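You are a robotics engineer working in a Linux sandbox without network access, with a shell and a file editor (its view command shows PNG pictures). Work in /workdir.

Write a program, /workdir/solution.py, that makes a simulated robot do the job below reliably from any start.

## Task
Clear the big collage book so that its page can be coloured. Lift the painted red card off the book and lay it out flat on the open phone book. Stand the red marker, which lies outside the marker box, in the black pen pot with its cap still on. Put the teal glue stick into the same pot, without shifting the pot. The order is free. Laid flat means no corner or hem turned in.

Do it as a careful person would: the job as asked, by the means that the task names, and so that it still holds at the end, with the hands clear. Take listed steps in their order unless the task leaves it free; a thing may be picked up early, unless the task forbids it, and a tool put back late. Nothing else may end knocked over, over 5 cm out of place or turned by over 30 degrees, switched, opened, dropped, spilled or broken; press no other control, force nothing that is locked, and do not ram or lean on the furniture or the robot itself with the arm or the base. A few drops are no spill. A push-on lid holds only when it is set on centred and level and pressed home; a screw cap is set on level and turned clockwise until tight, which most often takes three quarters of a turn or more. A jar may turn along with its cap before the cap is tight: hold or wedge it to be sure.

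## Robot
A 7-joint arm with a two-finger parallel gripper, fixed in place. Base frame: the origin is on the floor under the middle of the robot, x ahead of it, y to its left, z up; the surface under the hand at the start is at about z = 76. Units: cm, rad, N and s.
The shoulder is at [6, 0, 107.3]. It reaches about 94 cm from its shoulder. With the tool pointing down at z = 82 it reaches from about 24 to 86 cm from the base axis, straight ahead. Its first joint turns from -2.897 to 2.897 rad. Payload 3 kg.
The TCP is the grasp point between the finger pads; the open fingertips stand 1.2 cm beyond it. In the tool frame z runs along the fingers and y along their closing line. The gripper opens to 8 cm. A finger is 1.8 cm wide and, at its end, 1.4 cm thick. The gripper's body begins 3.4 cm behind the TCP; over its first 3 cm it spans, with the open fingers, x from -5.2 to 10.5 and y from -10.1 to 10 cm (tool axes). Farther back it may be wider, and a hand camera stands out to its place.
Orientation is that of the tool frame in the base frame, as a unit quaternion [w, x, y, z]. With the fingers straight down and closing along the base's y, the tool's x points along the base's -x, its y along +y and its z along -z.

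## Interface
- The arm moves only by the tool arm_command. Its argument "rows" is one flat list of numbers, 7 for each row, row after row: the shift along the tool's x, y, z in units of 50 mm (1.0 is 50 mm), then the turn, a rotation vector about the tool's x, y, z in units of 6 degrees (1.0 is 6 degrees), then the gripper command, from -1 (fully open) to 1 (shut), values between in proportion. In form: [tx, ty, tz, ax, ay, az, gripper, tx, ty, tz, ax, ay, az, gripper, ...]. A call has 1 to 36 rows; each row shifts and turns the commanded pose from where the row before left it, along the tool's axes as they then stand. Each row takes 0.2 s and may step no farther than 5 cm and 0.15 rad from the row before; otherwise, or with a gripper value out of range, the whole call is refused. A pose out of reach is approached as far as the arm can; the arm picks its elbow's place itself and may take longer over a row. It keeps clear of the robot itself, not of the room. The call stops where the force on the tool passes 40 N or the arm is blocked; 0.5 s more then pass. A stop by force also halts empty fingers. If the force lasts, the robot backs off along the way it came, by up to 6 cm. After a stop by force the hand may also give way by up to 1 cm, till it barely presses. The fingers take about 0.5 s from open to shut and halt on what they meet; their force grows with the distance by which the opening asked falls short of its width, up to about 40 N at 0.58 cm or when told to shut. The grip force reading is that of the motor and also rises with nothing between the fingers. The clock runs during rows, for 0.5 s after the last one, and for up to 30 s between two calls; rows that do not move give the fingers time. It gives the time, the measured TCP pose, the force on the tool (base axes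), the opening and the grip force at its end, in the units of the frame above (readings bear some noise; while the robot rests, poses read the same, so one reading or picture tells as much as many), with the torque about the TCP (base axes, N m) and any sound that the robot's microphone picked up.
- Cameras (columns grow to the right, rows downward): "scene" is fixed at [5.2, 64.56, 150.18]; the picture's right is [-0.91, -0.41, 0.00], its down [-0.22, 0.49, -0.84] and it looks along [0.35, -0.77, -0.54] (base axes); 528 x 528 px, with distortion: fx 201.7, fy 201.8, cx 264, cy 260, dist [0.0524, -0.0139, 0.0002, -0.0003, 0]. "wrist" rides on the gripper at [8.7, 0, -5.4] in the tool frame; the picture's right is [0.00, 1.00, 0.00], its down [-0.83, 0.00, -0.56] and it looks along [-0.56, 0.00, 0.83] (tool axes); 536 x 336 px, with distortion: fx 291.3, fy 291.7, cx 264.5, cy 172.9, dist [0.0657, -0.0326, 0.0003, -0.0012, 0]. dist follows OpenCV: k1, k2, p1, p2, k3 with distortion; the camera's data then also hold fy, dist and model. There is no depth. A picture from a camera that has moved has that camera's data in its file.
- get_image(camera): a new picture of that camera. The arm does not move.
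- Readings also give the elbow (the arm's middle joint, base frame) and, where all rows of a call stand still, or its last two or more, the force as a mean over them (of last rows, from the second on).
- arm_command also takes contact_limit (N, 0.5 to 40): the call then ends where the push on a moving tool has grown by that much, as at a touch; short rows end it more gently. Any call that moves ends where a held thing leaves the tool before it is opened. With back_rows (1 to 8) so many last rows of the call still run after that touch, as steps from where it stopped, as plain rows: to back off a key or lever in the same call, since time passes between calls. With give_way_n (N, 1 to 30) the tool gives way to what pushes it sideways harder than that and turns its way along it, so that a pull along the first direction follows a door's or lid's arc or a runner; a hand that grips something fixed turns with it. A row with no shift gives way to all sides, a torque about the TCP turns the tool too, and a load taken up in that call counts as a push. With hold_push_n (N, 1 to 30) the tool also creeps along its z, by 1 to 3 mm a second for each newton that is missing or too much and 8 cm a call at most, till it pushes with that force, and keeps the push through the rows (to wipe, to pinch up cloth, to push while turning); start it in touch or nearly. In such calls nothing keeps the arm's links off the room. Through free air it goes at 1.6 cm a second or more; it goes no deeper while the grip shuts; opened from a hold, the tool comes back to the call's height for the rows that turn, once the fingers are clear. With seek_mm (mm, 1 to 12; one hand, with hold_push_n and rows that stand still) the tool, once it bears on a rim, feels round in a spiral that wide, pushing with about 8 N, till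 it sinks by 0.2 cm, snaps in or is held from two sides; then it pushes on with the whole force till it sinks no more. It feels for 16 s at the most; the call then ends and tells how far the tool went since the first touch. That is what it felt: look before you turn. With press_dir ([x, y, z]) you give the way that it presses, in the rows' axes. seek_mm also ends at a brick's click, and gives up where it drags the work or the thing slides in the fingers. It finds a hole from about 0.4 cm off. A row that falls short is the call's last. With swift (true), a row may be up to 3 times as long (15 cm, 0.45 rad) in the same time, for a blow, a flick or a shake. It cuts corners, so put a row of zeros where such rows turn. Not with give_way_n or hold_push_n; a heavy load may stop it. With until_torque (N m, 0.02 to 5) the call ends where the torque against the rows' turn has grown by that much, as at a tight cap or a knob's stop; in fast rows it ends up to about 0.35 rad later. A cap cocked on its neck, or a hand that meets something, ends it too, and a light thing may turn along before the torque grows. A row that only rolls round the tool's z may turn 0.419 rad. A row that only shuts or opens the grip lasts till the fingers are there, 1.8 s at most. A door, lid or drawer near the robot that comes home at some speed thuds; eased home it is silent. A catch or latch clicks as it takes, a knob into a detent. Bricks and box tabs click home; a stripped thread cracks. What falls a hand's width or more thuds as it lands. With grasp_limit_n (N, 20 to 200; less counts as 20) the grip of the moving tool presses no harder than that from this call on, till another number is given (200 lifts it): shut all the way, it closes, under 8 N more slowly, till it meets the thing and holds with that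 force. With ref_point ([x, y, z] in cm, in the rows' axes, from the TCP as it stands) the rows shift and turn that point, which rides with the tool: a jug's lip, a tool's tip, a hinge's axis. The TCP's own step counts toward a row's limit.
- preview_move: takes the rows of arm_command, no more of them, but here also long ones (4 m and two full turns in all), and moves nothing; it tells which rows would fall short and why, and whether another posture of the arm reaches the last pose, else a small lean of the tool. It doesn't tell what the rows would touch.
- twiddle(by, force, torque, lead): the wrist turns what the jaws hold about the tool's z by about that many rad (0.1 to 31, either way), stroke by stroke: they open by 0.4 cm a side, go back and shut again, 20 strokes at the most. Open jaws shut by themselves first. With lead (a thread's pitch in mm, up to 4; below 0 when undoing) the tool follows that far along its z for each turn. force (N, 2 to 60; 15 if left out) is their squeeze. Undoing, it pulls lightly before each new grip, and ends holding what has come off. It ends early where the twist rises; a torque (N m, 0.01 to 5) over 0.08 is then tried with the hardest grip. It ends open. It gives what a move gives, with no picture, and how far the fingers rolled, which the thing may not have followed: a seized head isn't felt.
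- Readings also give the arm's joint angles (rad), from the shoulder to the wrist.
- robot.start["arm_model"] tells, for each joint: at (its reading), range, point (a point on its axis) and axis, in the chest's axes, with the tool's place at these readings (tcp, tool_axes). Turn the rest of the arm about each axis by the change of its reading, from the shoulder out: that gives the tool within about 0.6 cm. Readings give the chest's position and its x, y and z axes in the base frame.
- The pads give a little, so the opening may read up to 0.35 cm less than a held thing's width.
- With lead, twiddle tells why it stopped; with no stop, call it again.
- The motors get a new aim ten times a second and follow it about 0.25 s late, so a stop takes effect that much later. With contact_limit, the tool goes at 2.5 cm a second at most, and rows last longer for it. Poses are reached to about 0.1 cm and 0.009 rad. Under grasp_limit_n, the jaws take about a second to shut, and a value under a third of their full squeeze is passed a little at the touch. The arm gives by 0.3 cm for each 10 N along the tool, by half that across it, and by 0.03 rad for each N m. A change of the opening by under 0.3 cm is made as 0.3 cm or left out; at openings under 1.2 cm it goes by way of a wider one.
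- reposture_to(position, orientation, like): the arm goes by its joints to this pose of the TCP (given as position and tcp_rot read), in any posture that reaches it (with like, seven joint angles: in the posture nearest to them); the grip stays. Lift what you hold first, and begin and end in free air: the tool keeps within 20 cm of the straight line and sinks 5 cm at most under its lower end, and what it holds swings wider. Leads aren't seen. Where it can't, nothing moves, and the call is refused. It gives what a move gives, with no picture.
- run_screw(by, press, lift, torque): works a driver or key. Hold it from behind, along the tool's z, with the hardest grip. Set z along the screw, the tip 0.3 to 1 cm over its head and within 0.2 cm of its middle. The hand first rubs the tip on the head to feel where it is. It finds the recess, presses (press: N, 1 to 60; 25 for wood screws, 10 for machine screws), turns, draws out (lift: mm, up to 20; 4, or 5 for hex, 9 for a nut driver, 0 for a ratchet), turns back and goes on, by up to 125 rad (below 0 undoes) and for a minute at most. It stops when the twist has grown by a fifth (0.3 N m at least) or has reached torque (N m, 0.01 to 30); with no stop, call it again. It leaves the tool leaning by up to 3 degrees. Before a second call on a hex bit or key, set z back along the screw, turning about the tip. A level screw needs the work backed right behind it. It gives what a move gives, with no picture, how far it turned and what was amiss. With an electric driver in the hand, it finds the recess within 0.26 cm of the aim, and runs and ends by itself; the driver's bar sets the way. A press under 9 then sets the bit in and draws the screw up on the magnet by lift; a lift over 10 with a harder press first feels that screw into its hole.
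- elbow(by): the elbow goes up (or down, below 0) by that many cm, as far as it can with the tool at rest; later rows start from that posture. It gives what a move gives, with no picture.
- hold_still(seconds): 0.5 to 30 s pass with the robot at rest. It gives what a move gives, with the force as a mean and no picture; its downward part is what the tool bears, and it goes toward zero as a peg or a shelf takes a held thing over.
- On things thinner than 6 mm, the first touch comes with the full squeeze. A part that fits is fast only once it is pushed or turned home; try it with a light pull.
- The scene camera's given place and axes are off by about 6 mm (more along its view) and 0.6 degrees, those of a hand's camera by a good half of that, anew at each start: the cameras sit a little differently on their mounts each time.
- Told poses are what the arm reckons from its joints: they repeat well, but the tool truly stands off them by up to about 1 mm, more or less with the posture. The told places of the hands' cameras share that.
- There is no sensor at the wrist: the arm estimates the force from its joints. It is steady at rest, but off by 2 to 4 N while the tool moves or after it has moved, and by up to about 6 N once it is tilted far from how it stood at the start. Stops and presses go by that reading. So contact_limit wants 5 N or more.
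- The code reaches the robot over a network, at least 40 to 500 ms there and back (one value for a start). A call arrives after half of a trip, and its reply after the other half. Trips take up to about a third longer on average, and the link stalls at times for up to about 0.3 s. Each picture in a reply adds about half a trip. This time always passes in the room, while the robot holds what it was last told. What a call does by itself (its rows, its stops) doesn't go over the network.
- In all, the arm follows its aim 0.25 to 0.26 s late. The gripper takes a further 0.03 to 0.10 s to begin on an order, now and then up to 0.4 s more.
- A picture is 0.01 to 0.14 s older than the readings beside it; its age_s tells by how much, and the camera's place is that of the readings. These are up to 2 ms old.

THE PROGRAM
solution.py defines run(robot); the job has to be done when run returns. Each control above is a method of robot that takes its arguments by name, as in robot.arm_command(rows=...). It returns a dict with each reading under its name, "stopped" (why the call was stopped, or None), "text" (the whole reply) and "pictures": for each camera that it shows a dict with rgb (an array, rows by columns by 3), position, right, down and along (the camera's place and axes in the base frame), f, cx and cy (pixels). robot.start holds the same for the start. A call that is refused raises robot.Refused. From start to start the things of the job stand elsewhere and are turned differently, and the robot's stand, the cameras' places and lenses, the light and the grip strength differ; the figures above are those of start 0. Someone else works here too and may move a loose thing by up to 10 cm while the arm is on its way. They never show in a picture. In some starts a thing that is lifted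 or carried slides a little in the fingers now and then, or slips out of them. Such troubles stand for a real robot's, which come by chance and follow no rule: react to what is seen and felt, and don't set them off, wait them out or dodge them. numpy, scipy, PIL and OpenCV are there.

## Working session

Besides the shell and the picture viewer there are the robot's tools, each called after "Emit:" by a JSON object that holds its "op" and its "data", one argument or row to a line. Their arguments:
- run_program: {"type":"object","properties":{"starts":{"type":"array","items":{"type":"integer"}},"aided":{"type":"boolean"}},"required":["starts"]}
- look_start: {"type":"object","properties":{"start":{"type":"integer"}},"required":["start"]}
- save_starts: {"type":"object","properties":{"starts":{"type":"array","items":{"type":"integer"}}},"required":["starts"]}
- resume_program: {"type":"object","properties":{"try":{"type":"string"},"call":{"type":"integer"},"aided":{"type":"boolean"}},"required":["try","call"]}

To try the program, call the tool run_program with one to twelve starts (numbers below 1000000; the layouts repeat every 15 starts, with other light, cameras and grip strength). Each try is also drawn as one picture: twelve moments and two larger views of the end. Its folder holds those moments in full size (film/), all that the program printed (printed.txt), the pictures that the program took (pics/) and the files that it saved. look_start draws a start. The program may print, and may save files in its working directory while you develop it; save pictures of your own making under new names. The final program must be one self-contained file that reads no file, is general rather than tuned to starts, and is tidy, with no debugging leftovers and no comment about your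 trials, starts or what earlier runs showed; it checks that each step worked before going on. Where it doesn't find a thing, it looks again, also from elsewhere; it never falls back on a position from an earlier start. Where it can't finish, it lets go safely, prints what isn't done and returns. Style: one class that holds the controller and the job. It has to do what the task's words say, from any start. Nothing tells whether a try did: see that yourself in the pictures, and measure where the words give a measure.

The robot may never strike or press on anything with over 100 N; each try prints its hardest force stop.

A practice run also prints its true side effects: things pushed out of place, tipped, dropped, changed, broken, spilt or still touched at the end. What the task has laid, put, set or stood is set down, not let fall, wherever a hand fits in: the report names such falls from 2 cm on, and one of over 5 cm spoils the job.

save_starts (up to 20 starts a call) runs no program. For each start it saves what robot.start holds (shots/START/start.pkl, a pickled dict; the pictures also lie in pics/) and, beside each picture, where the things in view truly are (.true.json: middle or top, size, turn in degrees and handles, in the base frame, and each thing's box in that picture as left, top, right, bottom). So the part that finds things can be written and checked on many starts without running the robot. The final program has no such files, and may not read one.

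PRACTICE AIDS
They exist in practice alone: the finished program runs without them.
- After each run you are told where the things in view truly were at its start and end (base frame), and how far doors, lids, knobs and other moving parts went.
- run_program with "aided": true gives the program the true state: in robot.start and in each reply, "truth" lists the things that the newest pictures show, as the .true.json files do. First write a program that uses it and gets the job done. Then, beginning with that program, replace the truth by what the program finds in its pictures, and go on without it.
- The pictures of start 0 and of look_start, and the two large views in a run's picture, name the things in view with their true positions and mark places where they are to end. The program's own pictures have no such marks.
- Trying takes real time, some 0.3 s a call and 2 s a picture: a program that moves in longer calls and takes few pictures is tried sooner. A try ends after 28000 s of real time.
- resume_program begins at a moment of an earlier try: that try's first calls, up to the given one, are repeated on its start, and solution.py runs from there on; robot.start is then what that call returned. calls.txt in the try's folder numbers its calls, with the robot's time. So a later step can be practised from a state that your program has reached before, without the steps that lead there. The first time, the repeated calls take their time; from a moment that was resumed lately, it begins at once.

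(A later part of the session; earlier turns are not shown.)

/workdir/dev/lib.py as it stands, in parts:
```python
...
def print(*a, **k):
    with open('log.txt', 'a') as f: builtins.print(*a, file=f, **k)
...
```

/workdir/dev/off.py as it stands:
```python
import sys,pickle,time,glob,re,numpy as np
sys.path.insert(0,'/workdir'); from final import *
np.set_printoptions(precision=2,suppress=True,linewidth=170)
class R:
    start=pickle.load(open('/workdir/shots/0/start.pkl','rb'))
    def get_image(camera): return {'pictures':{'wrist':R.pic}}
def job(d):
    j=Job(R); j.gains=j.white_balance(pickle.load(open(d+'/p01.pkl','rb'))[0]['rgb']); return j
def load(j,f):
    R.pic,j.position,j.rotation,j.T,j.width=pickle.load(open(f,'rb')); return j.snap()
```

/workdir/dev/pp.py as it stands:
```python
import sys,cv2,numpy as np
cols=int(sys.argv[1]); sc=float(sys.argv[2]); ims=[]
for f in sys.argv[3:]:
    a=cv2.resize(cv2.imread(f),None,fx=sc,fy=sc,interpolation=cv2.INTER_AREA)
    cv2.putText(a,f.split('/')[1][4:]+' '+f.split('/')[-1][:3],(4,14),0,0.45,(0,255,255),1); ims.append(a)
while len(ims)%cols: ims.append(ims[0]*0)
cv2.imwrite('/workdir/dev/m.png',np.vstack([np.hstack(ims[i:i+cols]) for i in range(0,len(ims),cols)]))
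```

View /workdir/dev/m.png

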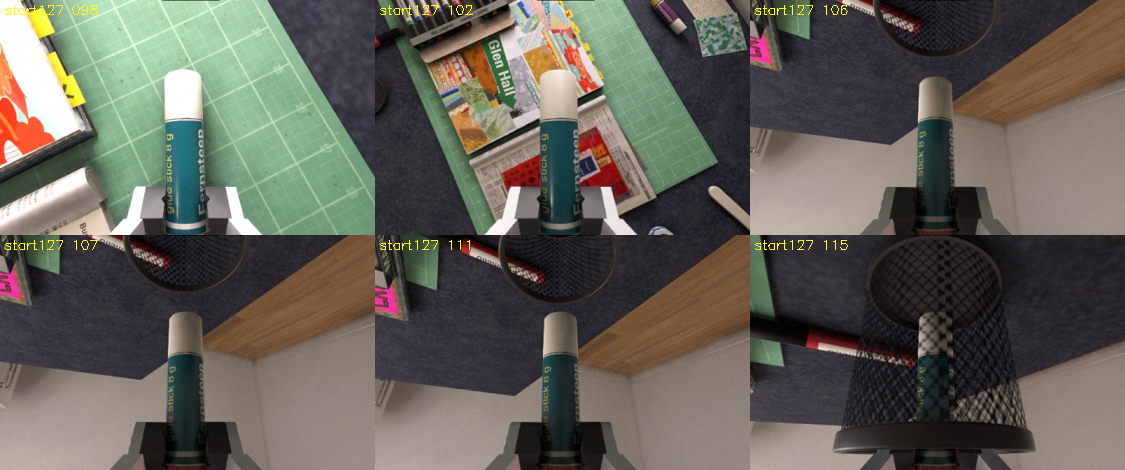

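Emit:
{"op": "run_program", "data": {
  "starts": [138,139,140,141,142,143,144,145,146,147]
}}

```text
start 138: the program ran to its end; ended at 287 s after 145 calls; force stops 0; side effects: none; picture: runs/043_start138/film.png
truly, at the start (base frame, cm): painted red card middle [65.0, 33.2, 78.2], its own corners [[57.9, 43.1, 78.1], [58.0, 23.1, 78.1], [72.2, 23.3, 78.1], [72.0, 43.2, 78.1]], 100% lying open; open phone book top [65.1, 9.6, 77.0], turned -90.0 degrees; red marker middle [42.0, 50.0, 76.9], turned -87.0 degrees; pot top [31.1, 18.4, 76.4], turned 54.0 degrees; teal glue stick middle [83.6, 18.8, 77.3], turned 153.0 degrees; pen pot middle [31.1, 18.4, 80.9], turned 54.0 degrees; cap of the red marker middle [47.1, 50.0, 77.1], turned -87.0 degrees; cap of the green marker middle [52.6, 45.9, 79.0], turned -179.0 degrees; cap of the blue marker middle [54.4, 46.0, 79.0], turned 0.0 degrees; green marker middle [52.5, 51.0, 78.9], turned -179.0 degrees; blue marker middle [54.3, 51.1, 79.0], turned 0.0 degrees; cap of the orange marker middle [56.2, 46.0, 79.0], turned 1.0 degrees; orange marker middle [56.1, 51.1, 78.9], turned 1.0 degrees; cap of the purple marker middle [58.2, 46.0, 79.0], turned -179.0 degrees; purple marker middle [58.2, 51.1, 78.9], turned -179.0 degrees
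truly, at the end (base frame, cm): painted red card middle [65.0, 9.5, 77.1], its own corners [[75.1, 16.5, 77.0], [55.1, 16.7, 77.0], [55.0, 2.5, 77.0], [75.0, 2.3, 77.0]], 100% lying open; open phone book top [65.1, 9.6, 77.0], turned -90.0 degrees; red marker middle [30.1, 20.0, 82.9], turned -127.0 degrees; pot top [31.1, 18.4, 76.4], turned 54.0 degrees; teal glue stick middle [31.8, 18.1, 80.9], turned 139.0 degrees; pen pot middle [31.1, 18.4, 80.9], turned 54.0 degrees; top page of the phone book middle [65.1, 9.6, 77.0], its own corners [[51.4, 19.0, 77.0], [51.1, 0.4, 77.0], [78.8, 0.1, 77.0], [79.1, 18.7, 77.0]], 100% lying open; old phone book middle [65.5, 10.5, 77.0], turned -90.0 degrees; torn snippet of cream paper middle [66.9, 2.6, 77.0], its own corners [[66.2, 3.4, 77.0], [66.0, 2.3, 77.0], [67.6, 1.9, 77.0], [67.9, 3.0, 77.0]], 100% lying open; quilt page of the glue book middle [65.6, 33.6, 78.1], turned to -0.0 degrees (shut 0.0, open 180.0); second page of the glue book middle [65.6, 33.6, 78.0], turned to -0.0 degrees (shut 0.0, open 180.0); third page of the glue book middle [65.6, 33.6, 77.9], turned to -0.0 degrees (shut 0.0, open 180.0); green cutting mat middle [69.8, 30.0, 76.1], turned -90.0 degrees; striped paper tape middle [59.5, -2.7, 76.7], turned -90.0 degrees; big glue book middle [66.3, 33.7, 77.1], turned -90.0 degrees; cap of the red marker middle [30.1, 20.0, 88.0], turned -127.0 degrees
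truly, parts that move: quilt page of the glue book turns from 0 (shut) to 180 (open) degrees: -0 at the start, -0 to -0 on the way, -0 at the end; second page of the glue book turns from 0 (shut) to 180 (open) degrees: -0 at the start, -0 to -0 on the way, -0 at the end; third page of the glue book turns from 0 (shut) to 180 (open) degrees: -0 at the start, -0 to -0 on the way, -0 at the end; tuck flap of the marker box turns from 0 (shut) to 90 (open) degrees: 94 at the start, 94 to 94 on the way, 94 at the end; lid of the marker box turns from 0 (shut) to 180 (open) degrees: 74 at the start, 74 to 74.1 on the way, 74.1 at the end; knob of the teal glue stick turns from 0 (shut) to 720 (open) degrees: 180 at the start, 180 to 180 on the way, 180 at the end; knob of the plum glue stick turns from 0 (shut) to 720 (open) degrees: 180 at the start, 180 to 180 on the way, 180 at the end

start 139: the program ran to its end; ended at 267 s after 137 calls; force stops 0; side effects: none; picture: runs/043_start139/film.png
truly, at the start (base frame, cm): painted red card middle [65.0, 48.2, 78.2], its own corners [[57.8, 58.1, 78.1], [58.0, 38.1, 78.1], [72.2, 38.3, 78.1], [72.0, 58.3, 78.1]], 100% lying open; open phone book top [65.1, 24.6, 77.0], turned -90.0 degrees; red marker middle [41.9, 65.0, 76.9], turned -87.0 degrees; pot top [28.1, 29.7, 76.4], turned 25.0 degrees; teal glue stick middle [83.6, 33.8, 77.3], turned 153.0 degrees; pen pot middle [28.1, 29.7, 80.9], turned 25.0 degrees; striped paper tape middle [59.5, 12.3, 76.7], turned -90.0 degrees; top page of the phone book middle [65.1, 24.6, 77.0], its own corners [[51.4, 34.1, 77.0], [51.1, 15.4, 77.0], [78.8, 15.1, 77.0], [79.1, 33.7, 77.0]], 100% lying open; old phone book middle [65.5, 25.5,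 77.0], turned -90.0 degrees; torn snippet of cream paper middle [66.9, 17.6, 77.0], its own corners [[66.2, 18.4, 77.0], [66.0, 17.3, 77.0], [67.6, 16.9, 77.0], [67.9, 18.0, 77.0]], 100% lying open
truly, at the end (base frame, cm): painted red card middle [64.7, 24.1, 77.1], its own corners [[74.8, 31.1, 77.0], [54.8, 31.2, 77.0], [54.7, 17.1, 77.0], [74.7, 16.9, 77.0]], 100% lying open; open phone book top [65.1, 24.6, 77.0], turned -90.0 degrees; red marker middle [26.8, 29.0, 82.5], turned -152.0 degrees; pot top [28.1, 29.7, 76.4], turned 25.0 degrees; teal glue stick middle [28.6, 29.1, 80.9], turned 109.0 degrees; pen pot middle [28.1, 29.7, 80.9], turned 25.0 degrees; top page of the phone book middle [65.1, 24.6, 77.0], its own corners [[51.4, 34.1, 77.0], [51.1, 15.4, 77.0], [78.8, 15.1, 77.0], [79.1, 33.7, 77.0]], 100% lying open; old phone book middle [65.5, 25.5, 77.0], turned -90.0 degrees; striped paper tape middle [59.5, 12.3, 76.7], turned -90.0 degrees; quilt page of the glue book middle [65.5, 48.6, 78.1], turned to -0.0 degrees (shut 0.0, open 180.0); second page of the glue book middle [65.5, 48.6, 78.0], turned to -0.0 degrees (shut 0.0, open 180.0); third page of the glue book middle [65.5, 48.6, 77.9], turned to -0.0 degrees (shut 0.0, open 180.0); green cutting mat middle [69.8, 45.0, 76.1], turned -90.0 degrees; big glue book middle [66.2, 48.7, 77.1], turned -90.0 degrees; knob of the teal glue stick middle [28.6, 29.1, 84.6], turned to 180.0 degrees (shut 0.0, open 720.0); blue paper tape middle [76.0, 8.0, 76.7], turned -90.0 degrees
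truly, parts that move: quilt page of the glue book turns from 0 (shut) to 180 (open) degrees: -0 at the start, -0 to -0 on the way, -0 at the end; second page of the glue book turns from 0 (shut) to 180 (open) degrees: -0 at the start, -0 to -0 on the way, -0 at the end; third page of the glue book turns from 0 (shut) to 180 (open) degrees: -0 at the start, -0 to -0 on the way, -0 at the end; tuck flap of the marker box turns from 0 (shut) to 90 (open) degrees: 94 at the start, 94 to 94 on the way, 94 at the end; knob of the teal glue stick turns from 0 (shut) to 720 (open) degrees: 180 at the start, 180 to 180 on the way, 180 at the end; lid of the marker box turns from 0 (shut) to 180 (open) degrees: 74 at the start, 74 to 74.1 on the way, 74.1 at the end; knob of the plum glue stick turns from 0 (shut) to 720 (open) degrees: 180 at the start, 180 to 180 on the way, 180 at the end

start 140: the program ran to its end; ended at 265 s after 138 calls; force stops 0; side effects: none; picture: runs/043_start140/film.png
truly, at the start (base frame, cm): painted red card middle [65.0, 38.2, 78.2], its own corners [[57.9, 48.1, 78.1], [58.0, 28.1, 78.1], [72.2, 28.3, 78.1], [72.0, 48.2, 78.1]], 100% lying open; open phone book top [65.1, 14.6, 77.0], turned -90.0 degrees; red marker middle [42.0, 55.0, 76.9], turned -87.0 degrees; teal glue stick middle [83.6, 23.8, 77.3], turned 153.0 degrees; pen pot middle [36.9, 39.6, 80.9], turned -145.0 degrees
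truly, at the end (base frame, cm): painted red card middle [65.4, 14.4, 77.1], its own corners [[75.0, 21.9, 77.0], [55.1, 21.0, 77.0], [55.7, 6.9, 77.0], [75.7, 7.7, 77.0]], 100% lying open; open phone book top [65.1, 14.6, 77.0], turned -90.0 degrees; red marker middle [36.1, 40.7, 82.9], turned -142.0 degrees; teal glue stick middle [37.4, 39.1, 80.9], turned 109.0 degrees; pen pot middle [36.9, 39.6, 80.9], turned -145.0 degrees; top page of the phone book middle [65.1, 14.6, 77.0], its own corners [[51.4, 24.0, 77.0], [51.1, 5.4, 77.0], [78.8, 5.1, 77.0], [79.1, 23.7, 77.0]], 100% lying open; old phone book middle [65.5, 15.5, 77.0], turned -90.0 degrees; torn snippet of cream paper middle [66.9, 7.6, 77.0], its own corners [[66.2, 8.4, 77.0], [66.0, 7.3, 77.0], [67.6, 6.9, 77.0], [67.9, 8.0, 77.0]], 100% lying open; quilt page of the glue book middle [65.6, 38.6, 78.1], turned to -0.0 degrees (shut 0.0, open 180.0); striped paper tape middle [59.5, 2.3, 76.7], turned -90.0 degrees; second page of the glue book middle [65.6, 38.6, 78.0], turned to -0.0 degrees (shut 0.0, open 180.0); third page of the glue book middle [65.6, 38.6, 77.9], turned to -0.0 degrees (shut 0.0, open 180.0); green cutting mat middle [69.8, 35.0, 76.1], turned -90.0 degrees; big glue book middle [66.2, 38.7, 77.1], turned -90.0 degrees; cap of the red marker middle [35.9, 40.3, 88.0], turned -142.0 degrees; tuck flap of the marker box middle [61.0, 46.2, 78.8], turned to 94.0 degrees (shut 0.0, open 90.0)
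truly, parts that move: quilt page of the glue book turns from 0 (shut) to 180 (open) degrees: -0 at the start, -0 to -0 on the way, -0 at the end; second page of the glue book turns from 0 (shut) to 180 (open) degrees: -0 at the start, -0 to -0 on the way, -0 at the end; third page of the glue book turns from 0 (shut) to 180 (open) degrees: -0 at the start, -0 to -0 on the way, -0 at the end; tuck flap of the marker box turns from 0 (shut) to 90 (open) degrees: 94 at the start, 94 to 94 on the way, 94 at the end; lid of the marker box turns from 0 (shut) to 180 (open) degrees: 74 at the start, 74 to 74.1 on the way, 74.1 at the end; knob of the teal glue stick turns from 0 (shut) to 720 (open) degrees: 180 at the start, 179.9 to 180 on the way, 179.9 at the end; knob of the plum glue stick turns from 0 (shut) to 720 (open) degrees: 180 at the start, 180 to 180 on the way, 180 at the end

start 141: the program ran to its end; ended at 273 s after 141 calls; force stops 0; side effects: none; picture: runs/043_start141/film.png
truly, at the start (base frame, cm): painted red card middle [65.0, 38.2, 78.2], its own corners [[57.8, 48.1, 78.1], [58.0, 28.1, 78.1], [72.2, 28.3, 78.1], [72.0, 48.3, 78.1]], 100% lying open; open phone book top [65.1, 14.6, 77.0], turned -90.0 degrees; red marker middle [41.9, 55.0, 76.9], turned -87.0 degrees; pot top [35.4, 17.7, 76.4], turned 119.0 degrees; teal glue stick middle [83.6, 23.8, 77.3], turned 153.0 degrees; pen pot middle [35.4, 17.7, 80.9], turned 119.0 degrees; cap of the green marker middle [52.6, 50.9, 79.0], turned -179.0 degrees; cap of the red marker middle [47.0, 55.0, 77.1], turned -87.0 degrees; cap of the blue marker middle [54.4, 51.0, 79.0], turned 0.0 degrees; green marker middle [52.5, 56.0, 78.9], turned -179.0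 degrees; cap of the orange marker middle [56.2, 51.0, 79.0], turned 1.0 degrees; blue marker middle [54.3, 56.1, 79.0], turned 0.0 degrees; cap of the purple marker middle [58.2, 51.0, 79.0], turned -179.0 degrees; orange marker middle [56.1, 56.1, 78.9], turned 1.0 degrees; cap of the brown marker middle [60.0, 51.1, 79.0], turned 0.0 degrees; tuck flap of the marker box middle [61.0, 46.2, 78.8], turned to 94.0 degrees (shut 0.0, open 90.0)
truly, at the end (base frame, cm): painted red card middle [64.9, 14.3, 77.1], its own corners [[75.0, 21.2, 77.0], [55.0, 21.5, 77.0], [54.8, 7.3, 77.0], [74.8, 7.1, 77.0]], 100% lying open; open phone book top [65.1, 14.6, 77.0], turned -90.0 degrees; red marker middle [34.1, 17.2, 82.6], turned -161.0 degrees; pot top [35.4, 17.7, 76.4], turned 119.0 degrees; teal glue stick middle [35.9, 17.0, 80.9], turned 109.0 degrees; pen pot middle [35.4, 17.7, 80.9], turned 119.0 degrees; top page of the phone book middle [65.1, 14.6, 77.0], its own corners [[51.4, 24.1, 77.0], [51.1, 5.4, 77.0], [78.8, 5.1, 77.0], [79.1, 23.7, 77.0]], 100% lying open; old phone book middle [65.5, 15.5, 77.0], turned -90.0 degrees; striped paper tape middle [59.5, 2.3, 76.7], turned -90.0 degrees; knob of the teal glue stick middle [35.9, 17.0, 84.6], turned to 180.8 degrees (shut 0.0, open 720.0); quilt page of the glue book middle [65.6, 38.7, 78.1], turned to -0.0 degrees (shut 0.0, open 180.0); second page of the glue book middle [65.6, 38.7, 78.0], turned to -0.0 degrees (shut 0.0, open 180.0); third page of the glue book middle [65.6, 38.7, 77.9], turned to -0.0 degrees (shut 0.0, open 180.0); green cutting mat middle [69.8, 35.0, 76.1], turned -90.0 degrees; cap of the red marker middle [33.1, 15.2, 87.2], turned -161.0 degrees; big glue book middle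 [66.2, 38.7, 77.1], turned -90.0 degrees
truly, parts that move: tuck flap of the marker box turns from 0 (shut) to 90 (open) degrees: 94 at the start, 94 to 94 on the way, 94 at the end; quilt page of the glue book turns from 0 (shut) to 180 (open) degrees: -0 at the start, -0 to -0 on the way, -0 at the end; second page of the glue book turns from 0 (shut) to 180 (open) degrees: -0 at the start, -0 to -0 on the way, -0 at the end; third page of the glue book turns from 0 (shut) to 180 (open) degrees: -0 at the start, -0 to -0 on the way, -0 at the end; lid of the marker box turns from 0 (shut) to 180 (open) degrees: 74 at the start, 74 to 74.1 on the way, 74.1 at the end; knob of the teal glue stick turns from 0 (shut) to 720 (open) degrees: 180 at the start, 180 to 180.8 on the way, 180.8 at the end; front half of the glue book turns from 180 (shut) to 0 (open) degrees: -0 at the start, -0 to -0 on the way, -0 at the end; knob of the plum glue stick turns from 0 (shut) to 720 (open) degrees: 180 at the start, 180 to 180 on the way, 180 at the end

start 142: the program ran to its end; ended at 352 s after 193 calls; force stops 0; side effects: none; picture: runs/043_start142/film.png
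truly, at the start (base frame, cm): painted red card middle [65.0, 38.2, 78.2], its own corners [[57.9, 48.1, 78.1], [58.0, 28.1, 78.1], [72.2, 28.3, 78.1], [72.0, 48.2, 78.1]], 100% lying open; open phone book top [65.1, 14.6, 77.0], turned -90.0 degrees; red marker middle [42.0, 55.0, 76.9], turned -87.0 degrees; pot top [38.2, 45.7, 76.4], turned 68.0 degrees; teal glue stick middle [83.6, 23.8, 77.3], turned 153.0 degrees; pen pot middle [38.2, 45.7, 80.9], turned 68.0 degrees; cap of the green marker middle [52.6, 50.9, 79.0], turned -179.0 degrees; cap of the blue marker middle [54.4, 51.0, 79.0], turned 0.0 degrees; cap of the orange marker middle [56.2, 51.0, 79.0], turned 1.0 degrees; tuck flap of the marker box middle [61.0, 46.2, 78.8], turned to 94.0 degrees (shut 0.0, open 90.0); quilt page of the glue book middle [65.7, 38.7, 78.1], turned to -0.0 degrees (shut 0.0, open 180.0); second page of the glue book middle [65.7, 38.7, 78.0], turned to -0.0 degrees (shut 0.0, open 180.0); old phone book middle [65.5, 15.5, 77.0], turned -90.0 degrees; third page of the glue book middle [65.7, 38.7, 77.9], turned to -0.0 degrees (shut 0.0, open 180.0); top page of the phone book middle [65.1, 14.6, 77.0], its own corners [[51.4, 24.0, 77.0], [51.1, 5.4, 77.0], [78.8, 5.1, 77.0], [79.1, 23.7, 77.0]], 100% lying open; cap of the purple marker middle [58.2, 51.0, 79.0], turned -179.0 degrees
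truly, at the end (base frame, cm): painted red card middle [64.9, 14.3, 77.1], its own corners [[74.9, 21.3, 77.0], [54.9, 21.5, 77.0], [54.8, 7.3, 77.0], [74.8, 7.2, 77.0]], 100% lying open; open phone book top [65.1, 14.6, 77.0], turned -90.0 degrees; red marker middle [37.1, 45.8, 82.3], turned -179.0 degrees; pot top [38.2, 45.7, 76.4], turned 69.0 degrees; teal glue stick middle [38.6, 45.0, 80.9], turned 107.0 degrees; pen pot middle [38.2, 45.7, 80.9], turned 69.0 degrees; top page of the phone book middle [65.1, 14.6, 77.0], its own corners [[51.4, 24.0, 77.0], [51.1, 5.4, 77.0], [78.8, 5.1, 77.0], [79.1, 23.7, 77.0]], 100% lying open; old phone book middle [65.5, 15.5, 77.0], turned -90.0 degrees; quilt page of the glue book middle [65.6, 38.6, 78.1], turned to -0.0 degrees (shut 0.0, open 180.0); second page of the glue book middle [65.6, 38.6, 78.0], turned to -0.0 degrees (shut 0.0, open 180.0); striped paper tape middle [59.5, 2.3, 76.7], turned -90.0 degrees; third page of the glue book middle [65.6, 38.6, 77.9], turned to -0.0 degrees (shut 0.0, open 180.0); green cutting mat middle [69.8, 35.0, 76.1], turned -90.0 degrees; big glue book middle [66.2, 38.7, 77.1], turned -90.0 degrees; tuck flap of the marker box middle [61.0, 46.2, 78.8], turned to 94.0 degrees (shut 0.0, open 90.0); blue paper tape middle [76.0, -2.0, 76.7], turned -90.0 degrees
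truly, parts that move: tuck flap of the marker box turns from 0 (shut) to 90 (open) degrees: 94 at the start, 94 to 94 on the way, 94 at the end; quilt page of the glue book turns from 0 (shut) to 180 (open) degrees: -0 at the start, -0 to -0 on the way, -0 at the end; second page of the glue book turns from 0 (shut) to 180 (open) degrees: -0 at the start, -0 to -0 on the way, -0 at the end; third page of the glue book turns from 0 (shut) to 180 (open) degrees: -0 at the start, -0 to -0 on the way, -0 at the end; lid of the marker box turns from 0 (shut) to 180 (open) degrees: 74 at the start, 74 to 74.1 on the way, 74.1 at the end; knob of the teal glue stick turns from 0 (shut) to 720 (open) degrees: 180 at the start, 180 to 180 on the way, 180 at the end; knob of the plum glue stick turns from 0 (shut) to 720 (open) degrees: 180 at the start, 180 to 180 on the way, 180 at the end

start 143: the program ran to its end; ended at 252 s after 139 calls; force stops 0; side effects: none; picture: runs/043_start143/film.png
truly, at the start (base frame, cm): painted red card middle [65.0, 38.2, 78.2], its own corners [[57.8, 48.1, 78.1], [58.0, 28.1, 78.1], [72.2, 28.3, 78.1], [72.0, 48.3, 78.1]], 100% lying open; open phone book top [65.1, 14.6, 77.0], turned -90.0 degrees; red marker middle [41.9, 55.0, 76.9], turned -87.0 degrees; pot top [41.1, 17.2, 76.4], turned -61.0 degrees; teal glue stick middle [83.6, 23.8, 77.3], turned 153.0 degrees; pen pot middle [41.1, 17.2, 80.9], turned -61.0 degrees; striped paper tape middle [59.5, 2.3, 76.7], turned -90.0 degrees; top page of the phone book middle [65.1, 14.6, 77.0], its own corners [[51.4, 24.1, 77.0], [51.1, 5.4, 77.0], [78.8, 5.1, 77.0], [79.1, 23.7, 77.0]], 100% lying open; old phone book middle [65.5, 15.5, 77.0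], turned -90.0 degrees; torn snippet of cream paper middle [66.9, 7.6, 77.0], its own corners [[66.2, 8.4, 77.0], [66.0, 7.3, 77.0], [67.6, 6.9, 77.0], [67.9, 8.0, 77.0]], 100% lying open
truly, at the end (base frame, cm): painted red card middle [64.7, 14.3, 77.1], its own corners [[74.8, 21.3, 77.0], [54.8, 21.5, 77.0], [54.6, 7.3, 77.0], [74.6, 7.2, 77.0]], 100% lying open; open phone book top [65.1, 14.6, 77.0], turned -90.0 degrees; red marker middle [39.8, 17.8, 82.5], turned 150.0 degrees; pot top [41.1, 17.2, 76.4], turned -61.0 degrees; teal glue stick middle [41.0, 16.5, 80.9], turned 79.0 degrees; pen pot middle [41.1, 17.2, 80.9], turned -61.0 degrees; top page of the phone book middle [65.1, 14.6, 77.0], its own corners [[51.4, 24.1, 77.0], [51.1, 5.4, 77.0], [78.8, 5.1, 77.0], [79.1, 23.7, 77.0]], 100% lying open; old phone book middle [65.5, 15.5, 77.0], turned -90.0 degrees; knob of the teal glue stick middle [41.0, 16.5, 84.6], turned to 179.9 degrees (shut 0.0, open 720.0); cap of the red marker middle [37.7, 17.0, 87.1], turned 150.0 degrees; striped paper tape middle [59.5, 2.3, 76.7], turned -90.0 degrees; quilt page of the glue book middle [65.6, 38.7, 78.1], turned to -0.0 degrees (shut 0.0, open 180.0); second page of the glue book middle [65.6, 38.7, 78.0], turned to -0.0 degrees (shut 0.0, open 180.0); third page of the glue book middle [65.6, 38.7, 77.9], turned to -0.0 degrees (shut 0.0, open 180.0); green cutting mat middle [69.8, 35.0, 76.1], turned -90.0 degrees; big glue book middle [66.3, 38.7, 77.1], turned -90.0 degrees
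truly, parts that move: quilt page of the glue book turns from 0 (shut) to 180 (open) degrees: -0 at the start, -0 to -0 on the way, -0 at the end; second page of the glue book turns from 0 (shut) to 180 (open) degrees: -0 at the start, -0 to -0 on the way, -0 at the end; third page of the glue book turns from 0 (shut) to 180 (open) degrees: -0 at the start, -0 to -0 on the way, -0 at the end; tuck flap of the marker box turns from 0 (shut) to 90 (open) degrees: 94 at the start, 94 to 94 on the way, 94 at the end; lid of the marker box turns from 0 (shut) to 180 (open) degrees: 74 at the start, 74 to 74.1 on the way, 74.1 at the end; knob of the teal glue stick turns from 0 (shut) to 720 (open) degrees: 180 at the start, 179.9 to 180 on the way, 179.9 at the end; knob of the plum glue stick turns from 0 (shut) to 720 (open) degrees: 180 at the start, 180 to 180 on the way, 180 at the end

start 144: the program ran to its end; ended at 254 s after 137 calls; force stops 0; side effects: none; picture: runs/043_start144/film.png
truly, at the start (base frame, cm): painted red card middle [65.0, 38.2, 78.2], its own corners [[57.8, 48.1, 78.1], [58.0, 28.1, 78.1], [72.2, 28.3, 78.1], [72.0, 48.3, 78.1]], 100% lying open; open phone book top [65.1, 14.6, 77.0], turned -90.0 degrees; red marker middle [41.9, 55.0, 76.9], turned -87.0 degrees; pot top [41.1, 26.5, 76.4], turned -83.0 degrees; teal glue stick middle [83.6, 23.8, 77.3], turned 153.0 degrees; pen pot middle [41.1, 26.5, 80.9], turned -83.0 degrees; cap of the green marker middle [52.6, 50.9, 79.0], turned -179.0 degrees; cap of the red marker middle [47.0, 55.0, 77.1], turned -87.0 degrees; cap of the blue marker middle [54.4, 51.0, 79.0], turned 0.0 degrees; green marker middle [52.5, 56.0, 78.9], turned -179.0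 degrees; cap of the orange marker middle [56.2, 51.0, 79.0], turned 1.0 degrees; blue marker middle [54.3, 56.1, 79.0], turned 0.0 degrees; orange marker middle [56.1, 56.1, 78.9], turned 1.0 degrees; cap of the purple marker middle [58.2, 51.0, 79.0], turned -179.0 degrees; cap of the brown marker middle [60.0, 51.1, 79.0], turned 0.0 degrees; purple marker middle [58.1, 56.1, 78.9], turned -179.0 degrees
truly, at the end (base frame, cm): painted red card middle [65.0, 14.4, 77.1], its own corners [[75.6, 20.6, 77.0], [55.7, 22.3, 77.0], [54.5, 8.1, 77.0], [74.4, 6.5, 77.0]], 100% lying open; open phone book top [65.1, 14.6, 77.0], turned -90.0 degrees; red marker middle [42.0, 28.1, 82.5], turned 124.0 degrees; pot top [41.1, 26.5, 76.4], turned -83.0 degrees; teal glue stick middle [40.4, 27.1, 80.8], turned 90.0 degrees; pen pot middle [41.1, 26.5, 80.9], turned -83.0 degrees; top page of the phone book middle [65.1, 14.6, 77.0], its own corners [[51.4, 24.1, 77.0], [51.1, 5.4, 77.0], [78.8, 5.1, 77.0], [79.1, 23.7, 77.0]], 100% lying open; old phone book middle [65.5, 15.5, 77.0], turned -90.0 degrees; cap of the red marker middle [40.6, 29.8, 87.1], turned 124.0 degrees; knob of the teal glue stick middle [39.7, 28.6, 84.2], turned to 180.0 degrees (shut 0.0, open 720.0); quilt page of the glue book middle [65.6, 38.7, 78.1], turned to -0.0 degrees (shut 0.0, open 180.0); second page of the glue book middle [65.6, 38.7, 78.0], turned to -0.0 degrees (shut 0.0, open 180.0); striped paper tape middle [59.5, 2.3, 76.7], turned -90.0 degrees; third page of the glue book middle [65.6, 38.7, 77.9], turned to -0.0 degrees (shut 0.0, open 180.0); green cutting mat middle [69.8, 35.0, 76.1], turned -90.0 degrees; big glue book middle [66.2, 38.7, 77.1], turned -90.0 degrees
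truly, parts that move: quilt page of the glue book turns from 0 (shut) to 180 (open) degrees: -0 at the start, -0 to -0 on the way, -0 at the end; second page of the glue book turns from 0 (shut) to 180 (open) degrees: -0 at the start, -0 to -0 on the way, -0 at the end; third page of the glue book turns from 0 (shut) to 180 (open) degrees: -0 at the start, -0 to -0 on the way, -0 at the end; tuck flap of the marker box turns from 0 (shut) to 90 (open) degrees: 94 at the start, 94 to 94 on the way, 94 at the end; lid of the marker box turns from 0 (shut) to 180 (open) degrees: 74 at the start, 74 to 74.1 on the way, 74.1 at the end; knob of the teal glue stick turns from 0 (shut) to 720 (open) degrees: 180 at the start, 180 to 180 on the way, 180 at the end; front half of the glue book turns from 180 (shut) to 0 (open) degrees: -0 at the start, -0 to -0 on the way, -0 at the end; knob of the plum glue stick turns from 0 (shut) to 720 (open) degrees: 180 at the start, 180 to 180 on the way, 180 at the end

start 145: the program ran to its end; ended at 269 s after 141 calls; force stops 0; side effects: none; picture: runs/043_start145/film.png
truly, at the start (base frame, cm): painted red card middle [65.0, 38.2, 78.2], its own corners [[57.8, 48.1, 78.1], [58.0, 28.1, 78.1], [72.2, 28.3, 78.1], [72.0, 48.3, 78.1]], 100% lying open; open phone book top [65.1, 14.6, 77.0], turned -90.0 degrees; red marker middle [41.9, 55.0, 76.9], turned -87.0 degrees; pot top [35.3, 18.2, 76.4], turned 5.0 degrees; teal glue stick middle [83.6, 23.8, 77.3], turned 153.0 degrees; pen pot middle [35.3, 18.2, 80.9], turned 5.0 degrees; striped paper tape middle [59.5, 2.3, 76.7], turned -90.0 degrees; top page of the phone book middle [65.1, 14.6, 77.0], its own corners [[51.4, 24.1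, 77.0], [51.1, 5.4, 77.0], [78.8, 5.1, 77.0], [79.1, 23.7, 77.0]], 100% lying open; old phone book middle [65.5, 15.5, 77.0], turned -90.0 degrees; torn snippet of cream paper middle [66.9, 7.6, 77.0], its own corners [[66.2, 8.4, 77.0], [66.0, 7.3, 77.0], [67.6, 6.9, 77.0], [67.9, 8.0, 77.0]], 100% lying open
truly, at the end (base frame, cm): painted red card middle [64.7, 14.2, 77.1], its own corners [[74.9, 21.0, 77.0], [54.9, 21.5, 77.0], [54.5, 7.3, 77.0], [74.5, 6.8, 77.0]], 100% lying open; open phone book top [65.1, 14.6, 77.0], turned -90.0 degrees; red marker middle [33.8, 18.6, 82.4], turned -142.0 degrees; pot top [35.3, 18.2, 76.4], turned 5.0 degrees; teal glue stick middle [35.4, 17.9, 80.9], turned 104.0 degrees; pen pot middle [35.3, 18.2, 80.9], turned 5.0 degrees; top page of the phone book middle [65.1, 14.6, 77.0], its own corners [[51.4, 24.1, 77.0], [51.1, 5.4, 77.0], [78.8, 5.1, 77.0], [79.1, 23.7, 77.0]], 100% lying open; old phone book middle [65.5, 15.5, 77.0], turned -90.0 degrees; striped paper tape middle [59.5, 2.3, 76.7], turned -90.0 degrees; quilt page of the glue book middle [65.6, 38.7, 78.1], turned to -0.0 degrees (shut 0.0, open 180.0); second page of the glue book middle [65.6, 38.7, 78.0], turned to -0.0 degrees (shut 0.0, open 180.0); third page of the glue book middle [65.6, 38.7, 77.9], turned to -0.0 degrees (shut 0.0, open 180.0); knob of the teal glue stick middle [35.5, 17.8, 84.6], turned to 180.1 degrees (shut 0.0, open 720.0); green cutting mat middle [69.8, 35.0, 76.1], turned -90.0 degrees; big glue book middle [66.2, 38.7, 77.1], turned -90.0 degrees; cap of the red marker middle [32.5, 16.6, 86.9], turned -142.0 degrees
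truly, parts that move: quilt page of the glue book turns from 0 (shut) to 180 (open) degrees: -0 at the start, -0 to -0 on the way, -0 at the end; second page of the glue book turns from 0 (shut) to 180 (open) degrees: -0 at the start, -0 to -0 on the way, -0 at the end; third page of the glue book turns from 0 (shut) to 180 (open) degrees: -0 at the start, -0 to -0 on the way, -0 at the end; tuck flap of the marker box turns from 0 (shut) to 90 (open) degrees: 94 at the start, 94 to 94 on the way, 94 at the end; lid of the marker box turns from 0 (shut) to 180 (open) degrees: 74 at the start, 74 to 74.1 on the way, 74.1 at the end; knob of the teal glue stick turns from 0 (shut) to 720 (open) degrees: 180 at the start, 180 to 180.1 on the way, 180.1 at the end; knob of the plum glue stick turns from 0 (shut) to 720 (open) degrees: 180 at the start, 180 to 180 on the way, 180 at the end

start 146: the program ran to its end; ended at 265 s after 135 calls; force stops 0; side effects: none; picture: runs/043_start146/film.png
truly, at the start (base frame, cm): painted red card middle [65.0, 38.2, 78.2], its own corners [[57.8, 48.1, 78.1], [58.0, 28.1, 78.1], [72.2, 28.3, 78.1], [72.0, 48.3, 78.1]], 100% lying open; open phone book top [65.1, 14.6, 77.0], turned -90.0 degrees; red marker middle [41.9, 55.0, 76.9], turned -87.0 degrees; pot top [39.7, 47.5, 76.4], turned -80.0 degrees; teal glue stick middle [83.6, 23.8, 77.3], turned 153.0 degrees; pen pot middle [39.7, 47.5, 80.9], turned -80.0 degrees; cap of the green marker middle [52.6, 50.9, 79.0], turned -179.0 degrees; cap of the blue marker middle [54.4, 51.0, 79.0], turned 0.0 degrees; cap of the orange marker middle [56.2, 51.0, 79.0], turned 1.0 degrees; tuck flap of the marker box middle [61.0, 46.2, 78.8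], turned to 94.0 degrees (shut 0.0, open 90.0); cap of the purple marker middle [58.2, 51.0, 79.0], turned -179.0 degrees; quilt page of the glue book middle [65.7, 38.7, 78.1], turned to -0.0 degrees (shut 0.0, open 180.0); second page of the glue book middle [65.7, 38.7, 78.0], turned to -0.0 degrees (shut 0.0, open 180.0); third page of the glue book middle [65.7, 38.7, 77.9], turned to -0.0 degrees (shut 0.0, open 180.0); lid of the marker box middle [61.0, 47.9, 78.4], turned to 74.0 degrees (shut 0.0, open 180.0); cap of the red marker middle [47.0, 55.0, 77.1], turned -87.0 degrees
truly, at the end (base frame, cm): painted red card middle [64.7, 14.3, 77.1], its own corners [[74.8, 21.2, 77.0], [54.8, 21.4, 77.0], [54.6, 7.3, 77.0], [74.6, 7.1, 77.0]], 100% lying open; open phone book top [65.1, 14.6, 77.0], turned -90.0 degrees; red marker middle [38.2, 46.0, 82.9], turned 68.0 degrees; pot top [39.7, 47.5, 76.4], turned -80.0 degrees; teal glue stick middle [39.1, 48.3, 80.9], turned 108.0 degrees; pen pot middle [39.7, 47.5, 80.9], turned -80.0 degrees; top page of the phone book middle [65.1, 14.6, 77.0], its own corners [[51.4, 24.1, 77.0], [51.1, 5.4, 77.0], [78.8, 5.1, 77.0], [79.1, 23.7, 77.0]], 100% lying open; old phone book middle [65.5, 15.5, 77.0], turned -90.0 degrees; striped paper tape middle [59.5, 2.3, 76.7], turned -90.0 degrees; quilt page of the glue book middle [65.6, 38.6, 78.1], turned to -0.0 degrees (shut 0.0, open 180.0); second page of the glue book middle [65.6, 38.6, 78.0], turned to -0.0 degrees (shut 0.0, open 180.0); third page of the glue book middle [65.6, 38.6, 77.9], turned to -0.0 degrees (shut 0.0, open 180.0); green cutting mat middle [69.8, 35.0, 76.1], turned -90.0 degrees; big glue book middle [66.2, 38.7, 77.1], turned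 -90.0 degrees; tuck flap of the marker box middle [61.0, 46.2, 78.8], turned to 94.0 degrees (shut 0.0, open 90.0); blue paper tape middle [76.0, -2.0, 76.7], turned -90.0 degrees
truly, parts that move: tuck flap of the marker box turns from 0 (shut) to 90 (open) degrees: 94 at the start, 94 to 94 on the way, 94 at the end; quilt page of the glue book turns from 0 (shut) to 180 (open) degrees: -0 at the start, -0 to -0 on the way, -0 at the end; second page of the glue book turns from 0 (shut) to 180 (open) degrees: -0 at the start, -0 to -0 on the way, -0 at the end; third page of the glue book turns from 0 (shut) to 180 (open) degrees: -0 at the start, -0 to -0 on the way, -0 at the end; lid of the marker box turns from 0 (shut) to 180 (open) degrees: 74 at the start, 74 to 74.1 on the way, 74.1 at the end; knob of the teal glue stick turns from 0 (shut) to 720 (open) degrees: 180 at the start, 180 to 180 on the way, 180 at the end; knob of the plum glue stick turns from 0 (shut) to 720 (open) degrees: 180 at the start, 180 to 180 on the way, 180 at the end

start 147: the program ran to its end; ended at 269 s after 137 calls; force stops 0; side effects: none; picture: runs/043_start147/film.png
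truly, at the start (base frame, cm): painted red card middle [70.0, 33.2, 78.2], its own corners [[62.8, 43.1, 78.1], [63.0, 23.1, 78.1], [77.2, 23.3, 78.1], [77.0, 43.3, 78.1]], 100% lying open; open phone book top [70.1, 9.6, 77.0], turned -90.0 degrees; red marker middle [46.9, 50.0, 76.9], turned -87.0 degrees; pot top [45.8, 15.8, 76.4], turned 27.0 degrees; teal glue stick middle [88.6, 18.8, 77.3], turned 153.0 degrees; pen pot middle [45.8, 15.8, 80.9], turned 27.0 degrees; striped paper tape middle [64.5, -2.7, 76.7], turned -90.0 degrees
truly, at the end (base frame, cm): painted red card middle [69.6, 9.2, 77.1], its own corners [[79.7, 16.2, 77.0], [59.7, 16.4, 77.0], [59.6, 2.3, 77.0], [79.6, 2.0, 77.0]], 100% lying open; open phone book top [70.1, 9.6, 77.0], turned -90.0 degrees; red marker middle [44.7, 17.3, 82.7], turned 161.0 degrees; teal glue stick middle [45.8, 15.1, 80.9], turned 78.0 degrees; pen pot middle [45.8, 15.8, 80.9], turned 27.0 degrees; knob of the teal glue stick middle [45.8, 15.1, 84.6], turned to 180.0 degrees (shut 0.0, open 720.0); cap of the red marker middle [42.8, 17.4, 87.5], turned 161.0 degrees; top page of the phone book middle [70.1, 9.6, 77.0], its own corners [[56.4, 19.1, 77.0], [56.1, 0.4, 77.0], [83.8, 0.1, 77.0], [84.1, 18.7, 77.0]], 100% lying open; old phone book middle [70.5, 10.5, 77.0], turned -90.0 degrees; striped paper tape middle [64.5, -2.7, 76.7], turned -90.0 degrees; cap of the teal glue stick middle [45.8, 15.1, 77.6], turned 78.0 degrees; quilt page of the glue book middle [70.6, 33.6, 78.1], turned to -0.0 degrees (shut 0.0, open 180.0); second page of the glue book middle [70.6, 33.6, 78.0], turned to -0.0 degrees (shut 0.0, open 180.0); third page of the glue book middle [70.6, 33.6, 77.9], turned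 to -0.0 degrees (shut 0.0, open 180.0); green cutting mat middle [74.8, 30.0, 76.1], turned -90.0 degrees; big glue book middle [71.2, 33.7, 77.1], turned -90.0 degrees
truly, parts that move: tuck flap of the marker box turns from 0 (shut) to 90 (open) degrees: 94 at the start, 94 to 94 on the way, 94 at the end; quilt page of the glue book turns from 0 (shut) to 180 (open) degrees: -0 at the start, -0 to -0 on the way, -0 at the end; second page of the glue book turns from 0 (shut) to 180 (open) degrees: -0 at the start, -0 to -0 on the way, -0 at the end; third page of the glue book turns from 0 (shut) to 180 (open) degrees: -0 at the start, -0 to -0 on the way, -0 at the end; lid of the marker box turns from 0 (shut) to 180 (open) degrees: 74 at the start, 74 to 74.1 on the way, 74.1 at the end; knob of the teal glue stick turns from 0 (shut) to 720 (open) degrees: 180 at the start, 180 to 180 on the way, 180 at the end; knob of the plum glue stick turns from 0 (shut) to 720 (open) degrees: 180 at the start, 180 to 180 on the way, 180 at the end
```

```bash
cd /workdir && for s in 138 139 140 141 142 143 144 145 146 147; do echo "$s [$(cat runs/043_start$s/printed.txt | head -3)] $(ls runs/043_start$s/pics | grep wrist.png | sed 's/_wrist.png//' | tr '\n' ' ')"; done; python dev/pp.py 5 0.5 $(ls runs/043_start142/pics/*wrist.png | tail -n +18 | head -30)
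```

```text
138 [] 000 003 006 009 012 015 017 022 024 027 033 047 052 055 061 082 085 089 095 102 107 111 115 125 127 129 134 139 146 150 154 157 167 170 174 
139 [] 000 003 006 009 012 015 017 022 024 027 033 047 050 053 059 080 083 085 091 098 102 106 110 120 122 124 127 132 139 144 147 151 161 163 165 
140 [] 000 004 008 011 014 017 019 022 024 026 032 047 052 054 061 082 084 087 093 100 104 108 112 122 124 126 128 134 141 145 149 152 163 165 167 
141 [] 000 003 006 009 012 015 017 022 024 027 033 048 052 055 062 083 085 088 094 101 105 109 113 123 125 127 132 137 144 148 152 155 165 168 170 
142 [] 000 003 006 009 012 015 017 020 022 024 030 045 047 050 056 077 080 082 088 095 099 103 107 117 119 121 123 129 136 140 144 147 152 153 158 161 166 167 178 180 183 185 187 189 195 201 205 209 212 222 224 226 
143 [] 000 003 006 009 012 015 017 022 024 027 033 047 052 055 061 082 084 086 092 099 104 108 112 122 124 126 128 134 141 145 149 152 162 165 167 
144 [] 000 003 006 009 012 015 017 022 024 027 033 047 052 055 061 082 084 086 092 099 104 108 111 122 124 126 132 138 143 147 150 160 163 165 
145 [] 000 003 006 009 012 015 017 022 024 027 033 047 052 055 061 082 084 086 093 100 104 108 112 122 124 126 131 136 143 147 151 154 164 167 169 
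146 [] 000 003 006 009 012 015 017 020 022 024 030 045 050 052 059 080 083 085 091 098 103 107 110 121 123 125 131 137 142 145 149 159 161 163 
147 [] 000 003 006 009 012 015 017 022 024 027 033 047 050 053 059 080 082 084 090 097 102 106 110 120 122 124 127 132 139 143 147 150 161 163 165 
```

View /workdir/dev/m.png

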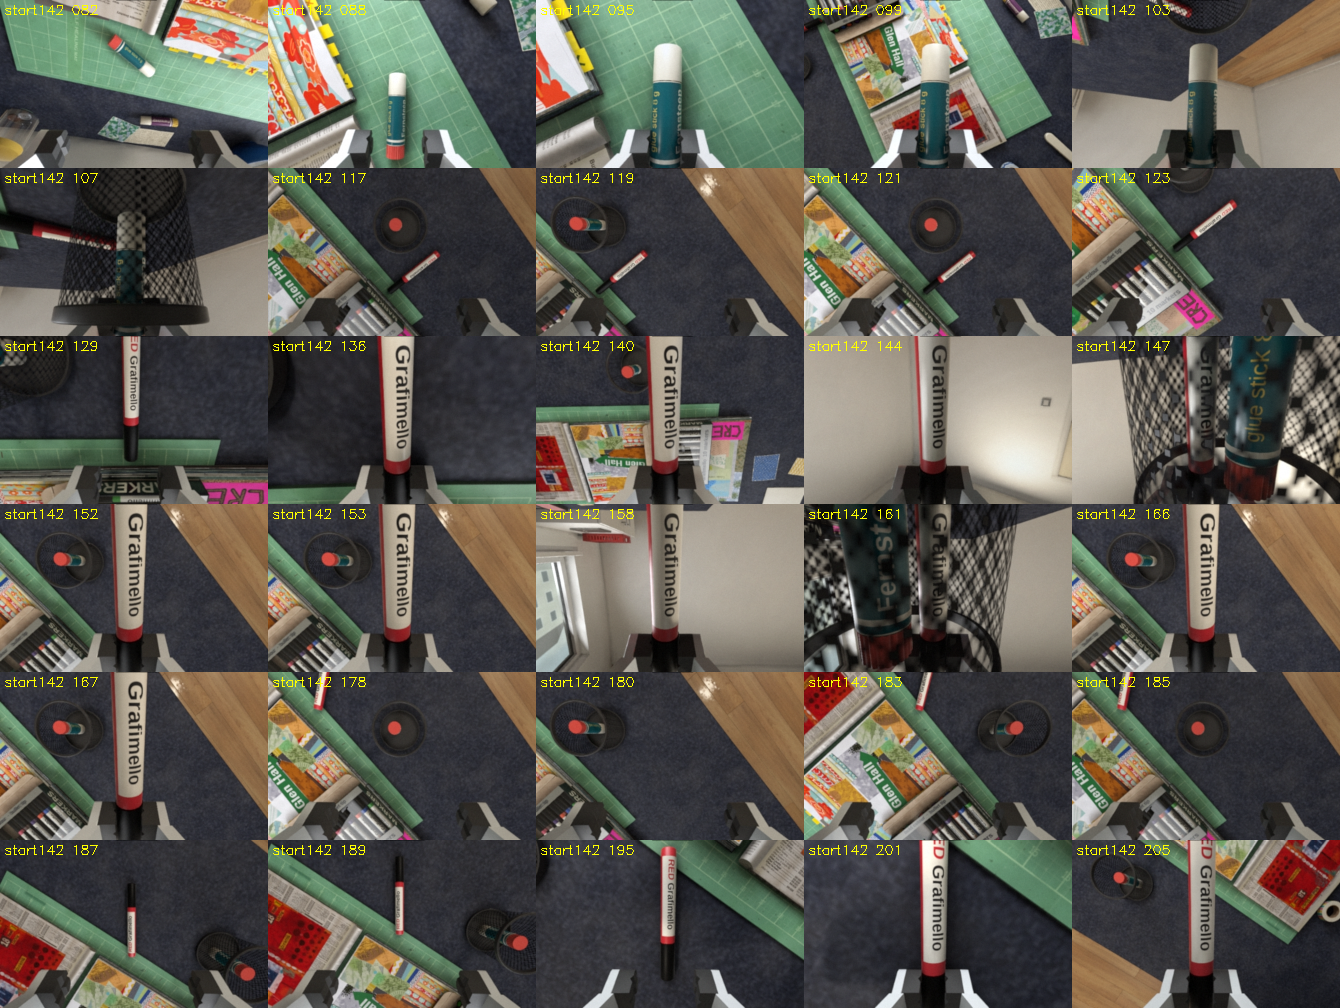

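```bash
cd /workdir && cat dev/pn.py; ls dev; python dev/pp.py 3 0.8 $(for n in 144 147 158 161 209 212; do ls runs/043_start142/pics/${n}_wrist.png; done)
```

```text
exec(open('/workdir/dev/off.py').read())
import json
def rd(f): return cv2.imread(f)[:,:,::-1].copy()
def pjob(d):
    j=Job(R); j.gains=j.white_balance(rd(d+'/pics/000_wrist.png')); return j
def pload(j,f,width=8.0):
    p=json.load(open(f[:-4]+'.json')); p['rgb']=rd(f)
    for k in ('position','right','down','along'): p[k]=np.array(p[k],float)
    R.pic=p; j.width=width; return j.snap()
build.sh
cam.py
cam.txt
collect.py
drop_test.py
e1.py
e10.py
e11.py
e12.py
e13.py
e14.py
e15.py
e16.py
e17.py
e18.py
e19.py
e2.py
e3.py
e4.py
e5.py
e6.py
e7.py
e8.py
e9.py
f_sticks_endpush.py
f_sticks_roll.py
final_035.py
final_039.py
final_041.py
fo.py
gi.py
hv.py
ih.pkl
ih.py
ih2.py
ih3.py
ih_data.py
ih_res.pkl
ih_show.py
ih_z.pkl
in_hand_outline.py
kin.py
lg.sh
lg2.sh
lib.py
m.png
mi.py
mk.sh
mont.py
neg.py
neg2.py
neg3.py
o1.txt
o2.txt
o28.txt
o50.txt
o75.txt
off.py
pb.py
pb2.py
pb3.py
plan_test.py
pm.py
pn.py
pp.py
pt.py
s.png
scoop_map.py
show.sh
sm.py
src_023
src_024
src_032
src_035
src_039
src_041
stress.py
sub.py
t1.py
t10.py
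t11.py
t12.py
t13.pkl
t13.py
t13b.py
t14.pkl
t14.py
t2.py
t3.py
t4.py
t5.py
t6.py
t7.py
t8.py
t9.py
tab.py
vis.py
w.png
wrap.py
```

View /workdir/dev/m.png

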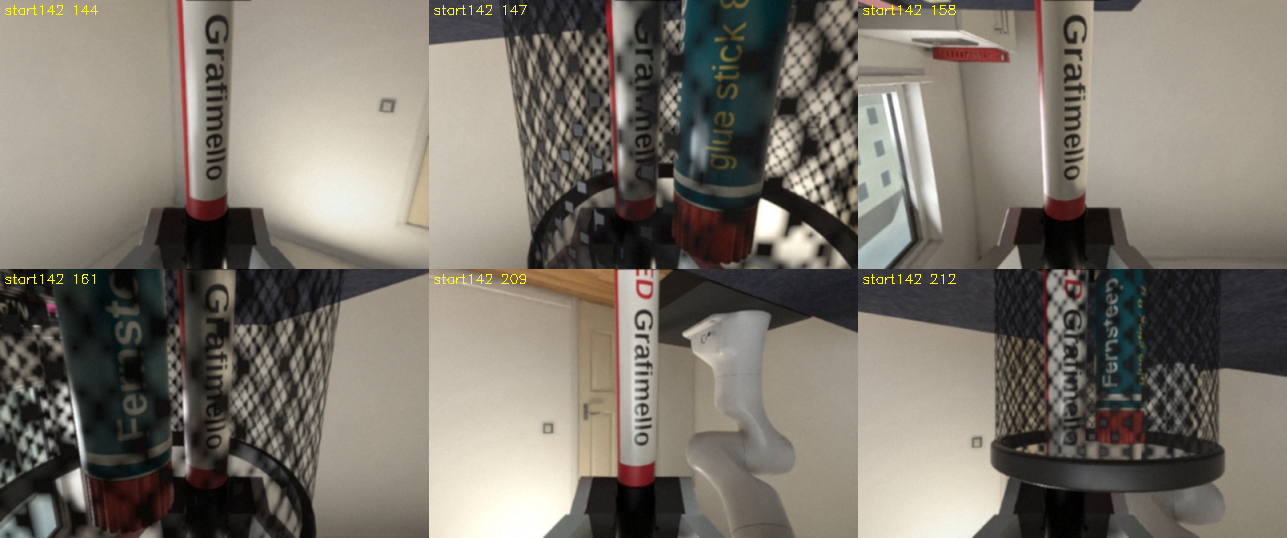

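```bash
cd /workdir && grep -l "behind_mesh\|mesh" dev/*.py | head; cat dev/off.py; python - <<'E'
import json
print(json.load(open('/workdir/runs/043_start142/pics/147_wrist.json')).keys())
E
cat dev/sub.py; cat dev/build.sh; head -5 runs/043_start142/calls.txt
```

```text
dev/f_sticks_endpush.py
dev/f_sticks_roll.py
dev/final_035.py
dev/final_039.py
dev/final_041.py
dev/fo.py
dev/hv.py
dev/vis.py
import sys,pickle,time,glob,re,numpy as np
sys.path.insert(0,'/workdir'); from final import *
np.set_printoptions(precision=2,suppress=True,linewidth=170)
class R:
    start=pickle.load(open('/workdir/shots/0/start.pkl','rb'))
    def get_image(camera): return {'pictures':{'wrist':R.pic}}
def job(d):
    j=Job(R); j.gains=j.white_balance(pickle.load(open(d+'/p01.pkl','rb'))[0]['rgb']); return j
def load(j,f):
    R.pic,j.position,j.rotation,j.T,j.width=pickle.load(open(f,'rb')); return j.snap()
dict_keys(['position', 'right', 'down', 'along', 'f', 'cx', 'cy', 'fy', 'dist', 'model', 'age_s'])
def sub(f,*pairs):
    s=open('/workdir/src/'+f).read()
    for a,b in zip(pairs[::2],pairs[1::2]):
        assert s.count(a)==1,(f,a,s.count(a)); s=s.replace(a,b)
    open('/workdir/src/'+f,'w').write(s)
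#!/bin/bash
cd /workdir; cat src/a_head.py src/a2_patterns.py src/b0_init.py src/b_arm.py src/b2_clear.py src/c_look.py src/d_see.py src/e_card.py src/f_sticks.py > final.py
if [ "$1" = final ]; then cp final.py solution.py; else
(cat final.py; echo "TRACE='refine follow travel calibrate_depth calibrate_across push_card plan_scoop lift_card lay_card card_is_laid plan_grasp plan_nudge confirm close_on reposture lay_aside pick_stick plan_release glue_is_in marker_is_in in_hand behind_mesh enter_pot'.split()"; echo "def DEV(job): job.work()"; [ -n "$1" ] && cat dev/$1; cat dev/wrap.py) > solution.py; fi; python3 -m py_compile solution.py
1 1.2 s arm_command
2 2.8 s arm_command
3 2.9 s get_image
4 8.3 s arm_command
5 8.4 s get_image
```

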